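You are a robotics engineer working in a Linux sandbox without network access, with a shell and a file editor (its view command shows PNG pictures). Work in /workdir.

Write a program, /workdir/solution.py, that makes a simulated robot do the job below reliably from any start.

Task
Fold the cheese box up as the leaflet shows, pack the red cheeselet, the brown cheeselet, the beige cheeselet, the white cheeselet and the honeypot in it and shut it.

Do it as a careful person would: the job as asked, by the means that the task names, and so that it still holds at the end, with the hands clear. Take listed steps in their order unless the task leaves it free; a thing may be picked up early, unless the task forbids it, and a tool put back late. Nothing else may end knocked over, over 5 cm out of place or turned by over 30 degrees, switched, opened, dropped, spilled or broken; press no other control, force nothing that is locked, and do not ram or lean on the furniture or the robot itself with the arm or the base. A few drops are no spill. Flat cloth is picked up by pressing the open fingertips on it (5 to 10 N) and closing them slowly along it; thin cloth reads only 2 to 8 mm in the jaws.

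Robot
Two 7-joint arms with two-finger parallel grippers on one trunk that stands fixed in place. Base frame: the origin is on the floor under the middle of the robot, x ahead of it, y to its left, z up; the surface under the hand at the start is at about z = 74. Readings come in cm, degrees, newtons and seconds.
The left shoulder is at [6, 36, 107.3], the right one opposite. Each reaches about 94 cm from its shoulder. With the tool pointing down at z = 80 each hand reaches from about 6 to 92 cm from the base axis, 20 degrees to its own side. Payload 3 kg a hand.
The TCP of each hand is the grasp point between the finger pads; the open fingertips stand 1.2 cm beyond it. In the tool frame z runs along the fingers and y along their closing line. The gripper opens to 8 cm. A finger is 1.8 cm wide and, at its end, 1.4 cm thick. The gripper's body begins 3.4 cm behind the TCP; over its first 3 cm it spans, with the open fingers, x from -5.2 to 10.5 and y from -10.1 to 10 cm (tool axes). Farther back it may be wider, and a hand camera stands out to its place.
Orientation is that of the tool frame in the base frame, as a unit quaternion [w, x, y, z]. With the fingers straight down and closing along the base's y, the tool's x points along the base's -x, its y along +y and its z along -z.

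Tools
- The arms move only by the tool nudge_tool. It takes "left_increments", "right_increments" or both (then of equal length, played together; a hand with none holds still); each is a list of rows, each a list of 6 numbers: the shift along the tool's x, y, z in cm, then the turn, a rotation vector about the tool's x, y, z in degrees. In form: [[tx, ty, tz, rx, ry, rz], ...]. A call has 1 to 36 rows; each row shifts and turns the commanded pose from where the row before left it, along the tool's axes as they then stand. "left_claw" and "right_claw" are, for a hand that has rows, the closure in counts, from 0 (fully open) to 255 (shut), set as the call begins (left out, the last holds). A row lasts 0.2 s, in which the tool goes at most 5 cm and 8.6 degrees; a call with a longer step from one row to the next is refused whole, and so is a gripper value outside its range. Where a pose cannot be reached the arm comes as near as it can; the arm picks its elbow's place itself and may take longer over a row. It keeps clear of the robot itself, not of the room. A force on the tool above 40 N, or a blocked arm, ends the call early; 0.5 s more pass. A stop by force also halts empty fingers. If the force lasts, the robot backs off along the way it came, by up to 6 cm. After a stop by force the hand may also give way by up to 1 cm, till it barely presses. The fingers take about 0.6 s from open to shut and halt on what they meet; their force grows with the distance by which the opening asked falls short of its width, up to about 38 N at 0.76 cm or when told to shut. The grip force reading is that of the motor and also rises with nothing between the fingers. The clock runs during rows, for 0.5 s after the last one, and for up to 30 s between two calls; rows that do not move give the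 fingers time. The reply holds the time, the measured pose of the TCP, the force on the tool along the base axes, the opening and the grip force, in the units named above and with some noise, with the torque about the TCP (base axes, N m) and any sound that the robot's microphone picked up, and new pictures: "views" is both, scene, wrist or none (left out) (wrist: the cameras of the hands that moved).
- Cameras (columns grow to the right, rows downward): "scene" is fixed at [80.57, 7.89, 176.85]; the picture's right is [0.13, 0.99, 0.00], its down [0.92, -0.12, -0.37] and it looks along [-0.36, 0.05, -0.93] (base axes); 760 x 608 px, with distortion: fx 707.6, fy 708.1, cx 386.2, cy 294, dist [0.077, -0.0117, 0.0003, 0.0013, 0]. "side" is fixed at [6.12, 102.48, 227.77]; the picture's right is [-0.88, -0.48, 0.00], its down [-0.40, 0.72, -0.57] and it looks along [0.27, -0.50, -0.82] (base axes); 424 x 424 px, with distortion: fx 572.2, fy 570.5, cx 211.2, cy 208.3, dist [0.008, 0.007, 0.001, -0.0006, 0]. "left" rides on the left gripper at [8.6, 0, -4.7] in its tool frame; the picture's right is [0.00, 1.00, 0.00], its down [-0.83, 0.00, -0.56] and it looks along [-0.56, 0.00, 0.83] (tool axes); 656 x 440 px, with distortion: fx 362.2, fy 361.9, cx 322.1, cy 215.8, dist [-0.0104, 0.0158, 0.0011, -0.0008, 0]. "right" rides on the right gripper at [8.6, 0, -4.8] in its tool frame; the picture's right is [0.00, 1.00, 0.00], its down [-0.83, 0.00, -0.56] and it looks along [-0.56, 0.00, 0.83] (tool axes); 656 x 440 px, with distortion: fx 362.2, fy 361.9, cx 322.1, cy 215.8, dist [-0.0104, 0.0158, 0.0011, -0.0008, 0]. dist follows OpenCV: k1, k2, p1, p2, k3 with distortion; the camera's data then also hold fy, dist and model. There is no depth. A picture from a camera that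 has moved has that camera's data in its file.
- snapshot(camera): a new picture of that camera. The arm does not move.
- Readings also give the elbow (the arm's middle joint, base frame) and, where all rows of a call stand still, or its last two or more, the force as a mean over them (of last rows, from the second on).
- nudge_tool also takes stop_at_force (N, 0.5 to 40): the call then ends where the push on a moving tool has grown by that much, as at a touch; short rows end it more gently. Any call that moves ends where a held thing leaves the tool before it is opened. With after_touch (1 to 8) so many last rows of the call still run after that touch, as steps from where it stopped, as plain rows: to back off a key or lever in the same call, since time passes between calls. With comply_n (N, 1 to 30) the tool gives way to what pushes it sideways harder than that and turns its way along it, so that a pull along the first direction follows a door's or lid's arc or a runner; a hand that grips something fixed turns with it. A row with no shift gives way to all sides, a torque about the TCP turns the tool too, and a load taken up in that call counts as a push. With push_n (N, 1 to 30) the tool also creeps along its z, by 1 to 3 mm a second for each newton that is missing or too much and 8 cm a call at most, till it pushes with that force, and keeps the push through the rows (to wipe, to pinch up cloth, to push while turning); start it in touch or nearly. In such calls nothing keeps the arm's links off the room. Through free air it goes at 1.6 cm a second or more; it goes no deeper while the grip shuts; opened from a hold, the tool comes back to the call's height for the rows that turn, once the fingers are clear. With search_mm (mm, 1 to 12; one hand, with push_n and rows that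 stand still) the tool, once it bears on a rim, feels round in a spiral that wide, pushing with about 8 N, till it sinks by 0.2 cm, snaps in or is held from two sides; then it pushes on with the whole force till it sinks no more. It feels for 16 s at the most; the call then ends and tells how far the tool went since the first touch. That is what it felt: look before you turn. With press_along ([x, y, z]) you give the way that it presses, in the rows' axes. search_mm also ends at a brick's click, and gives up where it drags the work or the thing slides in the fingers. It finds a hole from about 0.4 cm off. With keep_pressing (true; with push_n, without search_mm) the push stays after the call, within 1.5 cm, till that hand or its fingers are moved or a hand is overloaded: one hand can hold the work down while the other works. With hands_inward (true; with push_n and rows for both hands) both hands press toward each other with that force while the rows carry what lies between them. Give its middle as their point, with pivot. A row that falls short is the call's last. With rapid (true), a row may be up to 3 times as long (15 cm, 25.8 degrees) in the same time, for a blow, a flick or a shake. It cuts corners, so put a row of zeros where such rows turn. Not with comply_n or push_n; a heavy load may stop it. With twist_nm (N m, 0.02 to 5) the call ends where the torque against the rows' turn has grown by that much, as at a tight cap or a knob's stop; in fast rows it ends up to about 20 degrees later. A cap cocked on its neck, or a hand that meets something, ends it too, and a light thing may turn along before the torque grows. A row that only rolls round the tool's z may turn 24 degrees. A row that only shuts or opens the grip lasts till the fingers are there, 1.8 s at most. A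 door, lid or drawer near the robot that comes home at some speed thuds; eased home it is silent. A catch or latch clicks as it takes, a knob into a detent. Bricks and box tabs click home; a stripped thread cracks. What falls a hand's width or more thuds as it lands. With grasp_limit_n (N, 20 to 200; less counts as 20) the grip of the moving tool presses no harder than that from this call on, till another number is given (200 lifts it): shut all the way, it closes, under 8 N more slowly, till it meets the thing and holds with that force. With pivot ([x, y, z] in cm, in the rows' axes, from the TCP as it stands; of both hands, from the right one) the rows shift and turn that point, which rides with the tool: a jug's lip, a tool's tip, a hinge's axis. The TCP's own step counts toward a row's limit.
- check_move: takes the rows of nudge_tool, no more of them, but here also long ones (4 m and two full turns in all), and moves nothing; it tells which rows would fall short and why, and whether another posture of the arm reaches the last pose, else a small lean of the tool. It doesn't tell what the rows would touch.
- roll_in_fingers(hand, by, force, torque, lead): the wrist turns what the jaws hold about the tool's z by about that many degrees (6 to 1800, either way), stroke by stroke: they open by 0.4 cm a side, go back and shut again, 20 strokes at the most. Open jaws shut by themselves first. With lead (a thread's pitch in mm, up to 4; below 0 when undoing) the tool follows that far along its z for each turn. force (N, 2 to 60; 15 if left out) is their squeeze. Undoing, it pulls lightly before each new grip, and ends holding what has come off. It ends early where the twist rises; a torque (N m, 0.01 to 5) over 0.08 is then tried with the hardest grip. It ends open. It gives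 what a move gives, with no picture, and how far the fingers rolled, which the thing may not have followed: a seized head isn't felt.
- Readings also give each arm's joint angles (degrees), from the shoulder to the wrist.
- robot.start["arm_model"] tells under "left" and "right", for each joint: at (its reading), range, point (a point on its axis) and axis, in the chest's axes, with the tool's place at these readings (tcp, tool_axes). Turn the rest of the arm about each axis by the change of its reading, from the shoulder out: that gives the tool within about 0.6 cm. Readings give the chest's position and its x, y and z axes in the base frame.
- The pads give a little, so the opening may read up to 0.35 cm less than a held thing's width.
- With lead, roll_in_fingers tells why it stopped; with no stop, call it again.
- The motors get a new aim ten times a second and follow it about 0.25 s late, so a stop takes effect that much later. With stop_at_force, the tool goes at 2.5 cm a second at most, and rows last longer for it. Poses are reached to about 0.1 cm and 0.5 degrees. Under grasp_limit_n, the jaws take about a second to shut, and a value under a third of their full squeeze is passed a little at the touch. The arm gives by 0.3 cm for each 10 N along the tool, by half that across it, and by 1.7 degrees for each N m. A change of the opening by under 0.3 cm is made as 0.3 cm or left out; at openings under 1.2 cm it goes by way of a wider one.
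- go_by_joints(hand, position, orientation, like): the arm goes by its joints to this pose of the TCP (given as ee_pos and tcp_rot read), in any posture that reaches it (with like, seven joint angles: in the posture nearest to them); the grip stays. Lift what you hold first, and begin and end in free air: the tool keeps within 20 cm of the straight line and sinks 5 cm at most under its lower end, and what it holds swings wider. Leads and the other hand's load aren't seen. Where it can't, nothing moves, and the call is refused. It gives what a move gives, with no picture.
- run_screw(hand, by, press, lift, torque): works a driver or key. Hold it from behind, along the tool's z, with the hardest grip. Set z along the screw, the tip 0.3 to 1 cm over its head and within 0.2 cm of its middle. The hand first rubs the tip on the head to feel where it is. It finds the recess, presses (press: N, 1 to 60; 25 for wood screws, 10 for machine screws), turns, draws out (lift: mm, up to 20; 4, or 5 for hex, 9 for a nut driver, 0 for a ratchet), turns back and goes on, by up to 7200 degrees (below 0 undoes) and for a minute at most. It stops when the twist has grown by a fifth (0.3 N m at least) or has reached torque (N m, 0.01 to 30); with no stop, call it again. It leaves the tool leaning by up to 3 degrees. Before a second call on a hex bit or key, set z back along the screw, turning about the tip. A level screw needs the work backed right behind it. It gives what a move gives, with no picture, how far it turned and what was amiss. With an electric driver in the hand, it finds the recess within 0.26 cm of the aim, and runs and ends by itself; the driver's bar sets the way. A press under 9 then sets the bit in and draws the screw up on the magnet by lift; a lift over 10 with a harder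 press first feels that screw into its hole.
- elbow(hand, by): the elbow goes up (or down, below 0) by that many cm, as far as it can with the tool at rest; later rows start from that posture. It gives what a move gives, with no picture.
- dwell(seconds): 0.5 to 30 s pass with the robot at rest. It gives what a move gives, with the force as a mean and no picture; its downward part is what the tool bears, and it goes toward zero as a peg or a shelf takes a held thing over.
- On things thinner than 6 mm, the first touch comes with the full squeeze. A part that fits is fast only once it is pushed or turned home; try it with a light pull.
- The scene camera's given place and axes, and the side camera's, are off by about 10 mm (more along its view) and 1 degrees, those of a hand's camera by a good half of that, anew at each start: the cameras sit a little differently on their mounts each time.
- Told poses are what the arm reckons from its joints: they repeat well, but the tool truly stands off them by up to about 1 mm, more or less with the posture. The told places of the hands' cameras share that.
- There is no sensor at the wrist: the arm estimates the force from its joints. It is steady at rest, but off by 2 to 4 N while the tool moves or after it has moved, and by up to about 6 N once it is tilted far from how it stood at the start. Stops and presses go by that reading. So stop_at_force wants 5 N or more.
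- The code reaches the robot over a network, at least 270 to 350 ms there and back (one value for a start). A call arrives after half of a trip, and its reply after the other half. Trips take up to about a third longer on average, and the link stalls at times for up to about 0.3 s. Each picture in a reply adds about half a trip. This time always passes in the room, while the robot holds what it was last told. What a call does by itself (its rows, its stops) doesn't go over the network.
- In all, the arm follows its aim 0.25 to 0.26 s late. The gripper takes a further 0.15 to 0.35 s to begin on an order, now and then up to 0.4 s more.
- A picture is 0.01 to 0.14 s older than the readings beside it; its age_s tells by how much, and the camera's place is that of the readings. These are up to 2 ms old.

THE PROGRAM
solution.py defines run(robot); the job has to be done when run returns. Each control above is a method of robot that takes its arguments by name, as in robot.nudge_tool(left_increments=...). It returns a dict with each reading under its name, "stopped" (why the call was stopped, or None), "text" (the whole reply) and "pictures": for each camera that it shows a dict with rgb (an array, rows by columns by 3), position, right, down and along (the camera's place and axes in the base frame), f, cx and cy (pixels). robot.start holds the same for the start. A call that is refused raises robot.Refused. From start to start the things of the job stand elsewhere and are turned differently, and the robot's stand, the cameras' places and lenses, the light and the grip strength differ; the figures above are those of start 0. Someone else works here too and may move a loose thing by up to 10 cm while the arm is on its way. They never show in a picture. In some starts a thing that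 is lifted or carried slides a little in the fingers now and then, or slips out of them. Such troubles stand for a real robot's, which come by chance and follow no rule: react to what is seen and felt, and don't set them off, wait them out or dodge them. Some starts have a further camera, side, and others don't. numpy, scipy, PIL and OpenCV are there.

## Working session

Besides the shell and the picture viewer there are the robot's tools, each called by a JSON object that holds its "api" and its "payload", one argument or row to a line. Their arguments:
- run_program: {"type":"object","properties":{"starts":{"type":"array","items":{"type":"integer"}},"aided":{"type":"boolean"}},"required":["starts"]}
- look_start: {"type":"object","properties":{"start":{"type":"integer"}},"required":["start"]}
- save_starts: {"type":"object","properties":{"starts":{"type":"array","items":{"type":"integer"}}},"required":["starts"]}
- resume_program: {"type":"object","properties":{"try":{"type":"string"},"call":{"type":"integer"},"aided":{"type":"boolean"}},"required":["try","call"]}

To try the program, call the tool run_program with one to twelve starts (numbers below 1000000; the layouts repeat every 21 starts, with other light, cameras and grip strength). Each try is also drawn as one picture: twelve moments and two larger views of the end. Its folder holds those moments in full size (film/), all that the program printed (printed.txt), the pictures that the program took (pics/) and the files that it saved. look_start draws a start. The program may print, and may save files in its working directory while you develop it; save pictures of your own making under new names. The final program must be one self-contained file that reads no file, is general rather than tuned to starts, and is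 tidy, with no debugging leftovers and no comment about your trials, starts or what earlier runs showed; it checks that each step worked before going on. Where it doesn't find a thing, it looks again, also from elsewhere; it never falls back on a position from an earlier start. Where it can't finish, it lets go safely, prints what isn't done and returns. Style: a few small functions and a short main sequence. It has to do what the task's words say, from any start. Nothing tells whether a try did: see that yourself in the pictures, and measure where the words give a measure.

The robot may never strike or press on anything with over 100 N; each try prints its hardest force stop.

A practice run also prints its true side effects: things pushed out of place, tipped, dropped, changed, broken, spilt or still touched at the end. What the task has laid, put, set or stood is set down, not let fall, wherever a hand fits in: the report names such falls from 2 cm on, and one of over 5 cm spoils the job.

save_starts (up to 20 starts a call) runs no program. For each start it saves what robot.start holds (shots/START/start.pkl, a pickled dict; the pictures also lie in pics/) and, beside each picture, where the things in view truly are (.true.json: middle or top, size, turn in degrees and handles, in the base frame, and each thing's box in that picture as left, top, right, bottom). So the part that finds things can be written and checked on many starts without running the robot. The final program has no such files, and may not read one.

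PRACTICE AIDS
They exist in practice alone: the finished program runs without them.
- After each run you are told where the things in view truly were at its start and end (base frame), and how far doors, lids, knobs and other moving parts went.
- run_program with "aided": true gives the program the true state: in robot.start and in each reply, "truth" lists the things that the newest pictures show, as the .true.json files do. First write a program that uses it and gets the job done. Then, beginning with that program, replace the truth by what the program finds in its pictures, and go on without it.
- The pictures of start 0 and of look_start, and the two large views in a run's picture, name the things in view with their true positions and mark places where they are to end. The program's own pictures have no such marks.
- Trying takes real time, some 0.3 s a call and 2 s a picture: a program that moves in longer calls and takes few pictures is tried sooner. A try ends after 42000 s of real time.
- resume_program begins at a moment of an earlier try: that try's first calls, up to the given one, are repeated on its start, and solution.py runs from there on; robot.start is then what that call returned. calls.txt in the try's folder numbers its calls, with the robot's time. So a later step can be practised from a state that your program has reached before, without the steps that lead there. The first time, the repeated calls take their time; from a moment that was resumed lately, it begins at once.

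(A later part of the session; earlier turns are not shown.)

View /workdir/runs/103_start105/film.png

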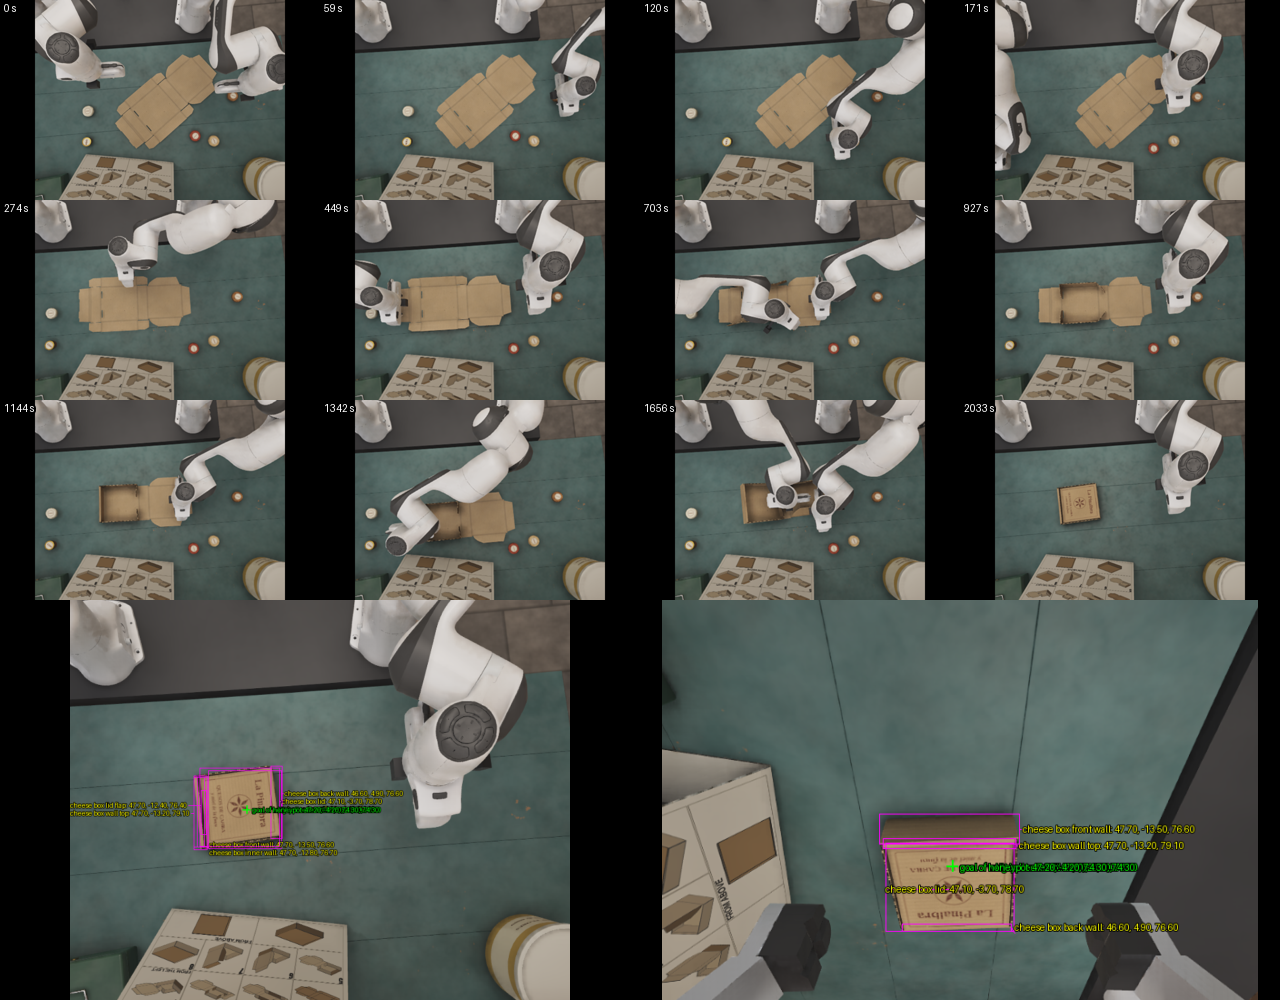

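```bash
cd /workdir && cat dev/build && ls src && wc -l src/* && ls runs | tail -20
```

```text
#!/usr/bin/env python3
# dev/build [aid|truth] [try call] [extra.py]
import sys,glob,pickle,zlib,base64,py_compile,os
os.chdir('/workdir')
a=sys.argv[1:]
s=''.join(open(f).read() for f in sorted(glob.glob('src/[1-9]*.py')))
if a:
    s+=open('dev/aid.py').read()+'USE_TRUTH[0] = %s\n'%(a[0]=='truth')
    extra=[x for x in a if x.endswith('.py')]; a=[x for x in a if not x.endswith('.py')]
    if len(a)>1:
        S=pickle.load(open(glob.glob('runs/%s*'%a[1])[0]+'/states.pkl','rb')); n=int(a[2])
        s+='import zlib, base64\nRESUME = pickle.loads(zlib.decompress(base64.b64decode(%r)))\n'%base64.b64encode(zlib.compress(pickle.dumps(dict(S[n],n=n,table=S['table']))))
    for x in extra: s+=open(x).read()
open('solution.py','w').write(s); py_compile.compile('solution.py',doraise=True)
1_core.py
2_see.py
3_carry.py
4_fold.py
5_main.py
  216 src/1_core.py
  445 src/2_see.py
  238 src/3_carry.py
  322 src/4_fold.py
  100 src/5_main.py
 1321 total
100_start79
100_start80
100_start81
100_start82
100_start84
100_start85
100_start86
100_start91
101_start0
101_start5
101_start9
102_start100
102_start105
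102_start117
102_start87
102_start89
102_start93
102_start97
102_start99
103_start105
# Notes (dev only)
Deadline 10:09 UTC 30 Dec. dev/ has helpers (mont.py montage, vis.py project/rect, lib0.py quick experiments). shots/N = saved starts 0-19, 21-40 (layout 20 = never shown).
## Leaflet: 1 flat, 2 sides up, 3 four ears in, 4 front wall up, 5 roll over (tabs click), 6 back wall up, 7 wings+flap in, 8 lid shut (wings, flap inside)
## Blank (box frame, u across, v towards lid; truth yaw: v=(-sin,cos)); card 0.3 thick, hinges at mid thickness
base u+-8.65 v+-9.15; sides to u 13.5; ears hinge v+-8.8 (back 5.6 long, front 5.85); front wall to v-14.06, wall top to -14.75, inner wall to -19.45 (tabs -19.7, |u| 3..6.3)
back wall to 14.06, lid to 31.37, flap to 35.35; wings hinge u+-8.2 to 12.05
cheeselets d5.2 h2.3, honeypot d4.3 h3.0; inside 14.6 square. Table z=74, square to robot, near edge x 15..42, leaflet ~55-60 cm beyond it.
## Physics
TCP z at touch: table +1.25, card +1.49. Crease: rest ~ 0.6*(max-13deg); 0.43 Ncm/deg for 17 cm crease.
```

```bash
cd /workdir && cat src/1_core*
```

```text
"""Folds the cheese box, packs it and shuts it.

Lengths are in cm and angles in degrees. The box frame has its origin on the table under the middle of
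the box's base; U runs across the box, away from the robot, and V runs toward the lid.
"""
from contextlib import suppress
from itertools import product

import cv2
import numpy as np
from scipy.optimize import least_squares
from scipy.spatial.transform import Rotation

TABLE = 74.0
TIP = 1.25          # from the TCP to the fingertips
FINGER = 1.38       # thickness of a fingertip
SHOULDER = np.array([6.0, 36.0])
ELBOW_OUT = [-98, 44, 112, 133, -42, 72, -54]
STILL = [[0.0] * 6]
U, V, UP = np.eye(3)


class Failed(Exception):
    """A step did not go as planned."""


def sin(angle):
    return np.sin(np.radians(angle))


def cos(angle):
    return np.cos(np.radians(angle))


def turn(axis, angle):
    return Rotation.from_rotvec(np.radians(angle) * np.asarray(axis, float)).as_matrix()


def span(first, last, step):
    return np.linspace(first, last, int(np.ceil(abs(last - first) / step)) + 1)


class Frame:
    """Axes on the table: V is turned by yaw from the base's y, and U lies to its right (hand 1) or left (-1)."""

    def __init__(self, x=0.0, y=0.0, yaw=0.0, hand=1):
        self.x, self.y, self.yaw, self.hand = x, y, yaw, hand
        self.origin = np.array([x, y, TABLE])
        self.axes = turn(UP, yaw) * [hand, 1, 1]

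    def point(self, local):
        return self.origin + np.asarray(local, float) @ self.axes.T

    def local(self, point):
        return (np.asarray(point, float) - self.origin) @ self.axes

    def tool(self, tip, camera, along=-UP):
        """Pose of the TCP with the fingertips at tip, pointing along, and the camera on that side of them."""
        z = self.axes @ along / np.linalg.norm(along)
        x = self.axes @ camera
        x = x - z * (x @ z)
        x /= np.linalg.norm(x)
        return self.point(tip) - TIP * z, np.column_stack([x, np.cross(z, x), z])


ROOM = Frame()


class Hand:
    """One arm, moved through absolute poses (position, rotation matrix)."""

    def __init__(self, robot, name):
        self.robot, self.name = robot, name
        self.side = 1 if name == "left" else -1
        self.shoulder = SHOULDER * [1, self.side]
        self.mount = np.zeros(6)
        self.other = None
        self.pressing = self.shut = self.heard_click = False
        self.set_home(52)
        self.read(robot.start)
        self.aim = self.pose

    def set_home(self, x):
        self.home = ROOM.tool([x, 33 * self.side, 30], self.side * V)

    def heading(self, angle):
        """A level direction: 0 is toward the robot, 90 outward, 180 ahead. The wrist cannot pass through inward."""
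        return -cos(angle) * U + sin(angle) * self.side * V

    def bearing(self, direction):
        return np.degrees(np.arctan2(direction[0], direction[1] * self.side)) + 90

    def read(self, reply):
        w, x, y, z = reply[self.name + "_tcp_rot"]
        self.pose = np.array(reply[self.name + "_ee_pos"]), Rotation.from_quat([x, y, z, w]).as_matrix()
        self.force = np.array(reply[self.name + "_ft_force"])
        self.gap = reply[self.name + "_finger_gap"]
        self.reply = reply
        self.heard_click |= "click" in reply["text"]

    def tip(self):
        return self.pose[0] + TIP * self.pose[1][:, 2]

    def rows(self, poses, step):
        (here, axes), rows = self.aim, []
        for there, goal in poses:
            spin = Rotation.from_matrix(axes.T @ goal).as_rotvec()
            count = int(max(np.linalg.norm(there - here) / step, np.degrees(np.linalg.norm(spin)) / 8.4)) + 1
            for i in range(count):
                now = axes @ Rotation.from_rotvec(spin * i / count).as_matrix()
                rows.append((np.r_[(there - here) @ now, np.degrees(spin)] / count).tolist())
            here, axes = there, goal
        self.aim = here, axes
        return rows

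    def play(self, rows, gap=None, **options):
        """Runs the rows and tells whether the hand got to their end."""
        if gap is not None:
            options[self.name + "_claw"], self.shut = int(round(255 * (1 - gap / 8))), gap == 0
        for i in range(0, len(rows), 36):
            self.read(self.robot.nudge_tool(**{self.name + "_increments": rows[i:i + 36]}, **options))
            if self.reply["stopped"] or "out of reach" in self.reply["text"]:
                break
        else:
            if rows is STILL or np.linalg.norm(self.pose[0] - self.aim[0]) < 0.9 + 0.06 * np.linalg.norm(self.force):
                return True
        self.aim = self.pose
        return False

    def attempt(self, *poses, step=4.5, **options):
        return self.play(self.rows(poses, min(step, 2.5) if self.other.pressing else step), **options)

    def move(self, *poses, **options):
        if not self.attempt(*poses, **options):
            raise Failed(f"the {self.name} hand fell short ({self.reply['stopped'] or 'out of reach'})")

    def shift(self, by, **options):
        self.move((self.aim[0] + by, self.aim[1]), **options)

    def feel(self, by, force=6, step=0.15):
        """Shifts until the hand touches something, and tells whether it did."""
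        return not self.attempt((self.aim[0] + by, self.aim[1]), step=step, stop_at_force=force)

    def touch_table(self):
        """Lowers the fingertips gently, and tells whether they met the table."""
        if self.feel((TABLE + 0.3 - self.tip()[2]) * UP):
            raise Failed("the fingers did not get down beside the card")
        return self.feel(-0.8 * UP, step=0.05)

    def grip(self, gap, **options):
        self.play(STILL, gap=gap, **options)

    def wait(self, seconds):
        if seconds:
            self.read(self.robot.dwell(seconds=seconds))

    def press(self, force, by=(0, 0, 0), **options):
        """Presses on while shifting a little, and keeps pressing afterwards."""
        self.pressing = True
        rows = self.rows([(self.aim[0] + by, self.aim[1])], 1) + STILL * 3
        self.play(rows, push_n=force, keep_pressing=True, **options)

    def let_go(self):
        """Sets down an item that is still held, opens the fingers a little and draws them back."""
        self.ease()
        if self.shut and self.gap > 3.5:
            self.feel((TABLE + 0.8 - self.tip()[2]) * UP, step=0.4)
        if self.gap < 7:
            self.grip(min(8, self.gap + 1.5), grasp_limit_n=200)
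        if self.tip()[2] < TABLE + 20:
            self.attempt((self.aim[0] - 5 * self.aim[1][:, 2], self.aim[1]), step=1)

    def ease(self, by=1.5 * UP, step=0.8):
        """Ends a press."""
        if self.pressing:
            self.aim, self.pressing = self.pose, False
            self.attempt((self.aim[0] + by, self.aim[1]), step=step)
            self.aim = self.pose

    def rise(self, height):
        self.ease()
        lack = TABLE + height + TIP - self.aim[0][2]
        if lack > 0.1:
            self.shift(lack * UP)

    def reach(self, pose, height=7, **options):
        """Goes to a pose from above, travelling with the fingertips at least that high."""
        self.rise(height)
        (here, axes), (there, goal) = self.aim, pose
        way = [(np.array([there[0], there[1], max(TABLE + height + TIP, there[2])]), goal)]
        if abs(self.bearing(axes[:, 0]) - self.bearing(goal[:, 0])) > 134:
            way.insert(0, (here, self.home[1]))
        self.move(*way, **options)
        self.aim = self.pose
        self.move(pose)

    def go_home(self):
        """Returns to the viewpoint beside the box."""
        if np.linalg.norm(self.pose[0] - self.home[0]) < 1:
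            return
        self.rise(7)
        if abs(self.pose[0][1] - self.other.pose[0][1]) < 22:
            self.shift(8 * self.side * V)
        self.rise(24)
        self.move(self.home, gap=8)

    def spread(self):
        """Swings the elbow out of the other arm's way. If there is no way to that posture, it tries others."""
        x, y, z, w = Rotation.from_matrix(self.home[1]).as_quat()
        for offset in (0 * UP, 6 * UP, 6 * self.side * V, 6 * U):
            if np.abs(np.subtract(self.reply[self.name + "_joint angles"], ELBOW_OUT)).max() < 20:
                break
            with suppress(self.robot.Refused):
                self.read(self.robot.go_by_joints(hand=self.name, position=(self.home[0] + offset).tolist(),
                                                  orientation=[w, x, y, z], like=ELBOW_OUT))
        self.aim = self.pose
```

```bash
cd /workdir && cat src/3_carry.py src/5_main.py
```

```text
GRASP = 1.0         # height of the fingertips above an item's foot
LIFT = 7.0          # how far it is lifted to clear the walls
SLOTS = dict(zip(ITEMS, [(3.9, -3.9), (-3.9, -3.9), (3.9, 3.9), (-3.9, 3.9), (0, 0)]))
MIDDLE = np.array([0, 7.0, 0])      # the flat blank's centre of friction, and its friction's mean radius
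GYRATION = 17.5
CORNERS = np.vstack([rim[::4, 0] for rim in RIMS.values()])
# Where a fingertip can push the flat blank, each with the way out of its rim there.
PUSHES = [(np.array([u * s, v, 0]), out * [s, 1, 1]) for s in (-1, 1) for u, v, out in (
    (8.2, -17.8, U), (13.35, -11, U), (13.5, -5, U), (13.5, 0, U), (13.5, 4, U), (13.5, 7, U), (13.35, 11, U),
    (12.2, 21, U), (12.2, 27.5, U), (7, 33.7, U), (0.5, -19.5, -V), (5, -19.7, -V), (0.5, 35.35, V), (4.5, 35.35, V))]
ITEM_TOP = np.array([(2.6 * cos(angle), 2.6 * sin(angle), 3) for angle in range(0, 360, 30)])
# Points on the gripper's body and on its open fingertips, in the tool frame.
BODY = np.array([(x, y, z) for x, y in ((-3, 10), (3, 10), (-3, -10), (3, -10), (3, 5), (3, -5), (10.5, 2), (10.5, -2), (-5, 0))
                 for z in (-3.4, -8)] + [(0, 4.7, TIP), (0, -4.7, TIP)])


def item_pose(place, height, camera, lean):
    """Leaning raises the camera's side of the hand."""
    return ROOM.tool([*place, height], camera, sin(lean) * camera - cos(lean) * UP)


def nearest_hand(bench, place):
    return min(bench.hands, key=lambda hand: np.linalg.norm(place - hand.shoulder))


def lean_for(hand, place):
    """How far the hand has to lean away from its shoulder to reach this place."""
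    return np.interp(np.linalg.norm(place - hand.shoulder), [29, 35, 76, 80.5, 83.5, 86, 88.4], [-16, 0, 0, 10, 20, 28, 38])


def approach(bench, hand, place, lean, angles=(90, 60, 120, 30, 150, 0, 180)):
    """The camera's direction for a hand at this place, such that the gripper keeps off what stands about."""
    if lean > 6 or lean < 0:
        angles = hand.bearing(place - hand.shoulder) + np.array([0, -12, 12, -24, 24])
    things = np.vstack([bench.box.rims()[0], *[ITEM_TOP + (*other, TABLE) for other in bench.items.values()
                                                if np.linalg.norm(other - place) > 3]])

    def room(angle):
        position, axes = item_pose(place, GRASP, hand.heading(angle), lean)
        points = position + BODY @ axes.T
        apart = np.linalg.norm(points[:, None, :2] - things[:, :2], axis=-1)[things[:, 2] > points[:, 2:] - 0.3]
        return min(bench.table.room_at(points).min(), 2 * apart.min(initial=1.75))

    return hand.heading(max(angles, key=room))


def hover(bench, hand, place, camera, lean):
    hand.reach(item_pose(place, 12, camera, lean), 22, gap=8)
    return bench.view(hand)


def grasp(hand, name, pose, width):
    hand.move((pose[0] + 3.5 * UP, pose[1]))
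    if hand.feel(-3.5 * UP, force=8, step=0.5):
        raise Failed(f"the fingers did not get down beside the {name}")
    hand.grip(0, grasp_limit_n=20)
    if abs(hand.gap - width) > 0.7:
        raise Failed(f"the fingers missed the {name}")


def pick_up(bench, hand, name, lean):
    """Takes the item, after a look at it from just above."""
    last = bench.items[name]
    camera = approach(bench, hand, last, lean)
    view = hover(bench, hand, last, camera, lean)
    found = find_items([view], bench.items, last, 16, 0.2)
    bench.note(found)
    lying = name == POT and name not in found and find_lying([view], bench.items, last, 14)
    if lying:
        stand_up(bench, hand, *lying)
        raise Failed(f"the {name} had to be stood up first")
    if name not in found:
        bench.search(name)
    if name not in found or np.linalg.norm(found[name] - last) > 3:
        raise Failed(f"the {name} is no longer where it was")
    grasp(hand, name, item_pose(centred(view, name, found[name]), GRASP, camera, lean), 2 * ITEMS[name][0])


def carry(bench, hand, name, lift, way, pose):
    """Lifts the held item, takes it through the poses of the way, and lets go of it once it stands at the last pose."""
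    width = hand.gap
    try:
        hand.shift(lift * UP, step=1.5)
        hand.move(*way, (pose[0] + lift * UP, pose[1]), step=1.8)
        hand.move((pose[0] + 1.5 * UP, pose[1]), step=1, stop_at_force=10)
        hand.feel(-1.6 * UP)
    finally:
        bench.items[name] = hand.tip()[:2]
    if abs(hand.gap - width) > 0.5:
        raise Failed(f"the {name} slipped out")
    hand.grip(width + 0.85, grasp_limit_n=200)
    hand.shift(3 * UP, step=1)


def in_the_way(bench, places, path=(), margin=0):
    """Which of these places the blank passes on this path or its way in, or the fingers that fold it."""
    points = np.c_[places, np.zeros(len(places))]
    u, v, _ = bench.goal.local(points).T
    found = (np.abs(u) < 21.5 + margin) & (v > -31 - margin) & (v < 43 + margin)
    for pose in (bench.box, *path):
        u, v, _ = pose.local(points).T
        found |= np.hypot(np.maximum(np.abs(u) - 10, 0), np.maximum(np.abs(v - 7.9) - 24, 0)) < 9.5 + margin
    return found


def free_spot(bench, hand, name, nearest, farthest, path=()):
    """The free spot next to the item that lies within these distances from the hand's shoulder."""
    table = bench.table
    spots = table.cells[(table.margin > 6) & (table.room > 12)]
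    distance = np.linalg.norm(spots - hand.shoulder, axis=1)
    spots = spots[(distance > nearest) & (distance < farthest) & ~in_the_way(bench, spots, path, 2)]
    for other in bench.items.keys() - {name}:
        spots = spots[np.linalg.norm(spots - bench.items[other], axis=1) > 9.5]
    if not len(spots):
        raise Failed(f"there is no free spot for the {name}")
    return spots[np.argmin(np.linalg.norm(spots - bench.items[name], axis=1))]


def set_aside(bench, name, path=()):
    """Moves the item to a free spot that an upright hand reaches well."""
    hand = nearest_hand(bench, bench.items[name])
    lean = lean_for(hand, bench.items[name])
    spot = free_spot(bench, hand, name, 38 + 0.8 * max(lean, 0), 74, path)
    pick_up(bench, hand, name, lean)
    carry(bench, hand, name, 4, [], item_pose(spot, GRASP, approach(bench, hand, spot, lean), lean))


def stand_up(bench, hand, place, lid):
    """Takes the fallen honeypot by its ends and lays it in the open; then takes it round its body and turns it upright."""
    (radius, height), bench.items[POT] = ITEMS[POT][:2], place
    spot = free_spot(bench, hand, POT, 52, 71)
    across = (hand.bearing(np.cross(UP, lid)) - 45) % 180 + 45
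    camera = approach(bench, hand, place, 0, [across, across - 180] if across > 130 else [across])
    lean = lean_for(hand, place) * np.sign(camera[0])
    hand.reach(item_pose(place, 12, camera, lean), 12)
    grasp(hand, POT, item_pose(place, 1.4, camera, lean), height)
    wanted = hand.heading(hand.bearing(spot - hand.shoulder) - 60)
    way = [item_pose(spot, 1.4 + LIFT, direction, 0) for direction in (camera, hand.heading(90))]
    carry(bench, hand, POT, LIFT, way, item_pose(spot, 1.4, np.cross(UP, wanted) * (camera @ np.cross(UP, lid)), 0))
    lying = find_lying([hover(bench, hand, spot, wanted, 0)], bench.items, spot, 8)
    if not lying or lying[1] @ wanted < 0.7:
        raise Failed(f"the {POT} did not stay as it was laid")
    place, lid = lying
    grasp(hand, POT, item_pose(place, 0.95, lid, -17), 2 * radius)
    carry(bench, hand, POT, 4, [], item_pose(spot, 1.5, lid, 46))


def packed(bench, name):
    return label_shows(bench.views, bench.box.point([*SLOTS[name], 0])[:2], CARD + ITEMS[name][1])


def pack(bench, name):
    """Carries the item low, round the raised lid, and sets it down in its slot."""
    box, place = bench.box, bench.items[name]
    hand = nearest_hand(bench, place)
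    if lean_for(hand, place):
        return set_aside(bench, name)
    slot, outward = np.array([*SLOTS[name], 0]), hand.side * box.hand
    camera = outward * np.sign(slot[1]) * slot / np.linalg.norm(slot) if slot.any() else outward * V
    lean = 4 if camera @ slot >= 0 else 0
    at = lambda u, v, camera, height=GRASP + LIFT: box.tool([u, v, height], camera, sin(lean) * camera - cos(lean) * UP)
    pick_up(bench, hand, name, lean)
    u, v, _ = box.local(hand.tip())
    side, way = -1 if u < -10 and v < 35 else 1, []
    if v > 3:
        u = side * np.clip(side * u, 15, 21)
        way = [(at(u, v, V)[0], hand.aim[1]), at(u, v, outward * V), at(u, v, side * U),
               at(15 * side, v, side * U), at(15 * side, 3, side * U)]
    carry(bench, hand, name, LIFT, way, at(*slot[:2], camera, GRASP + CARD))
    hand.rise(24)


def choose_place(bench):
    """The blank is folded lying across the robot, with its lid to the side that takes less turning."""
    side = 1 if cos(bench.box.yaw) > 0 else -1
    edge, far = bench.table.edge, bench.table.far
    x = max(min(np.clip(edge + 20, 52, 55), far - 24), edge + 17)
    bench.goal = Box(x, -4 * side, 90 - 90 * side, side)
    bench.box = Box(bench.box.x, bench.box.y, bench.box.yaw, side)
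    bench.rear, bench.front = bench.hands[::side]
    for hand in bench.hands:
        hand.set_home(x)


def misplacement(frame, goal):
    return np.sqrt(np.mean(np.sum((frame.point(CORNERS) - goal.point(CORNERS)) ** 2, 1)))


def pushed(box, point, out):
    """The poses that a flat blank goes through when a fingertip pushes it at this point."""
    spin = np.degrees(box.hand * np.cross(point - MIDDLE, -out)[2] / GYRATION ** 2)
    path, middle = [box], box.point(MIDDLE)
    for step in (0.25,) * 8 + (0.5,) * 30:
        yaw = path[-1].yaw + spin * step
        turned = Frame(0, 0, yaw, box.hand)
        middle = middle - step * turned.axes @ out
        path.append(Frame(*(middle - turned.point(MIDDLE))[:2], yaw, box.hand))
    return path


def plan_push(bench):
    """The push that brings the blank nearest to its place and keeps blank and hand clear of other things."""
    box, table, best = bench.box, bench.table, (0.1, None)
    least = min(2.5, table.room_at(box.point(CORNERS)).min())
    nearest = min(table.edge + 16, box.point(MIDDLE)[0] - 0.5)
    for (point, out), hand in product(PUSHES, bench.hands):
        start = box.point(point + 2.5 * out)[:2]
        camera = approach(bench, hand, start, 0)
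        worth = (1 if start[0] > table.edge else 0.6) * (0.3 if np.linalg.norm(start - bench.last_push) < 1 else 1)
        path = pushed(box, point, out)
        for i, pose in enumerate(path):
            tip = pose.point(point + 1.4 * out)[:2] if i else start
            position, axes = item_pose(tip, 0, camera, 0)
            if (not 32 < np.linalg.norm(tip - hand.shoulder) < 77 or tip[1] * hand.side < -12
                    or table.room_at(position + BODY @ axes.T).min() < 0.5 or abs(pose.yaw - box.yaw) > 40
                    or table.room_at(pose.point(CORNERS)).min() < least or pose.point(MIDDLE)[0] < nearest):
                break
            gain = worth * (misplacement(box, bench.goal) - misplacement(pose, bench.goal)) + 0.001 * tip[1] * hand.side
            if i and gain > best[0]:
                best = gain, (hand, camera, point, out, path[:i + 1])
    if not best[1]:
        raise Failed("the blank cannot be pushed to its place")
    return best[1]


def push_blank(bench, hand, camera, point, out, path):
    def at(pose, height, away=0.0):
        way = pose.axes @ out
        finger = 0.9 * abs(way @ camera) + FINGER * abs(np.cross(way, camera)[2])
        return item_pose(pose.point(point + (finger + away) * out)[:2], height, camera, 0)

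    bench.last_push = bench.box.point(point + 2.5 * out)[:2]
    hand.reach(at(path[0], 1.0, 0.8), gap=0)
    height = hand.tip()[2] - TABLE + 0.11 if hand.touch_table() else 0.18
    hand.move(at(path[0], height, 0.8), *[at(pose, height) for pose in path], step=0.6, stop_at_force=15)
    hand.move(at(path[-1], height + 0.3, 0.8))


def ensure(bench, what, done, action, *arguments, hinges=(), tries=3):
    """Takes a step till a look shows that it has worked. It is to bring the hinges to the given angles."""
    for _ in range(tries):
        if done():
            return
        try:
            action(bench, *arguments)
        except (Failed, bench.robot.Refused) as trouble:
            print(f"To {what}: {trouble}.")
            bench.let_go()
        bench.go_home()
        bench.look(dict(hinges))
    if not done():
        raise Failed(f"could not {what}")


def crease(bench, hinge, least, action, *arguments):
    ensure(bench, f"fold the panel {hinge}", lambda: bench.box.angle[hinge] >= least, action, *arguments,
           hinges={hinge: least + 5})


def slide(bench, x):
    place = bench.goal.changed((x - bench.goal.x, 0, 0))
    ensure(bench, "slide the tray", lambda: misplacement(bench.box, place) < 2, slide_tray, place)


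def push_into_place(bench):
    """Sets aside an item that is in the blank's way, or else gives the blank one push."""
    *push, path = plan_push(bench)
    for name, place in bench.items.items():
        if in_the_way(bench, place[None], path)[0]:
            return set_aside(bench, name, path)
    push_blank(bench, *push, path)


def lay_out(bench):
    choose_place(bench)
    ensure(bench, "push the blank to its place", lambda: misplacement(bench.box, bench.goal) < 1.4, push_into_place, tries=25)
    for name in ITEMS:
        ensure(bench, f"set the {name} aside", lambda: not in_the_way(bench, bench.items[name][None])[0], set_aside, name, tries=6)


def fold_tray(bench):
    for side in (-1, 1):
        crease(bench, ("side", side), 11, start_side, side)
    for side in (1, -1):
        crease(bench, ("side", side), 45, raise_side, side, 125, 0)
        crease(bench, ("side", side), 83, raise_side, side, 160, 15)
    for side in (1, -1):
        crease(bench, ("ear", side, 1), 25, pinch_ear, side)
        crease(bench, ("ear", side, -1), 72, turn_ear, side, -1)
    crease(bench, "front", 13, start_front)
    bench.front.heard_click = False
    ensure(bench, "roll the front wall over till it clicks", lambda: bench.front.heard_click, roll_front, hinges=ROLLED)
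    bench.box = bench.box.changed(angle=ROLLED)
    for side in (-1, 1):
        crease(bench, ("ear", side, 1), 88, turn_ear, side, 1)


def fold_lid(bench):
    """The wings' creases are broken in beforehand. For the near wing the box has to be well away from the shoulders."""
    place = {1: bench.goal.x, -1: max(bench.goal.x, 56)}
    for side in (1, -1):
        slide(bench, place[side])
        crease(bench, ("wing", side), 12, start_wing, side)
    crease(bench, "back", 25, raise_back)
    for side in (-1, 1):
        slide(bench, place[side])
        crease(bench, ("wing", side), 45, raise_wing, side, 125, 0)
        crease(bench, ("wing", side), 85, raise_wing, side, 165, 5)
    slide(bench, bench.goal.x)
    crease(bench, "flap", 36, bend_flap)
    press_wall(bench)
    bench.go_home()


def fill(bench):
    for name in ITEMS:
        ensure(bench, f"pack the {name}", lambda: packed(bench, name), pack, name, tries=8)


def shut(bench):
    ensure(bench, "tuck the flap in", lambda: bench.box.slope() > 171, shut_lid, hinges=SHUT)
    ensure(bench, "press the lid home", lambda: bench.box.slope() > 178, press_lid, hinges=SHUT)


def run(robot):
    bench = Bench(robot)
    steps = {"find the things": Bench.survey, "lay out the blank": lay_out, "fold the tray": fold_tray,
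             "fold the lid": fold_lid, "pack the box": fill, "shut the box": shut}
    for done, step in enumerate(steps.values()):
        try:
            step(bench)
        except (Failed, robot.Refused) as trouble:
            print(f"Stopped: {trouble}. Not done: {', '.join(list(steps)[done:])}.")
            bench.let_go()
            return
    print("The box is folded, packed and shut.")
```

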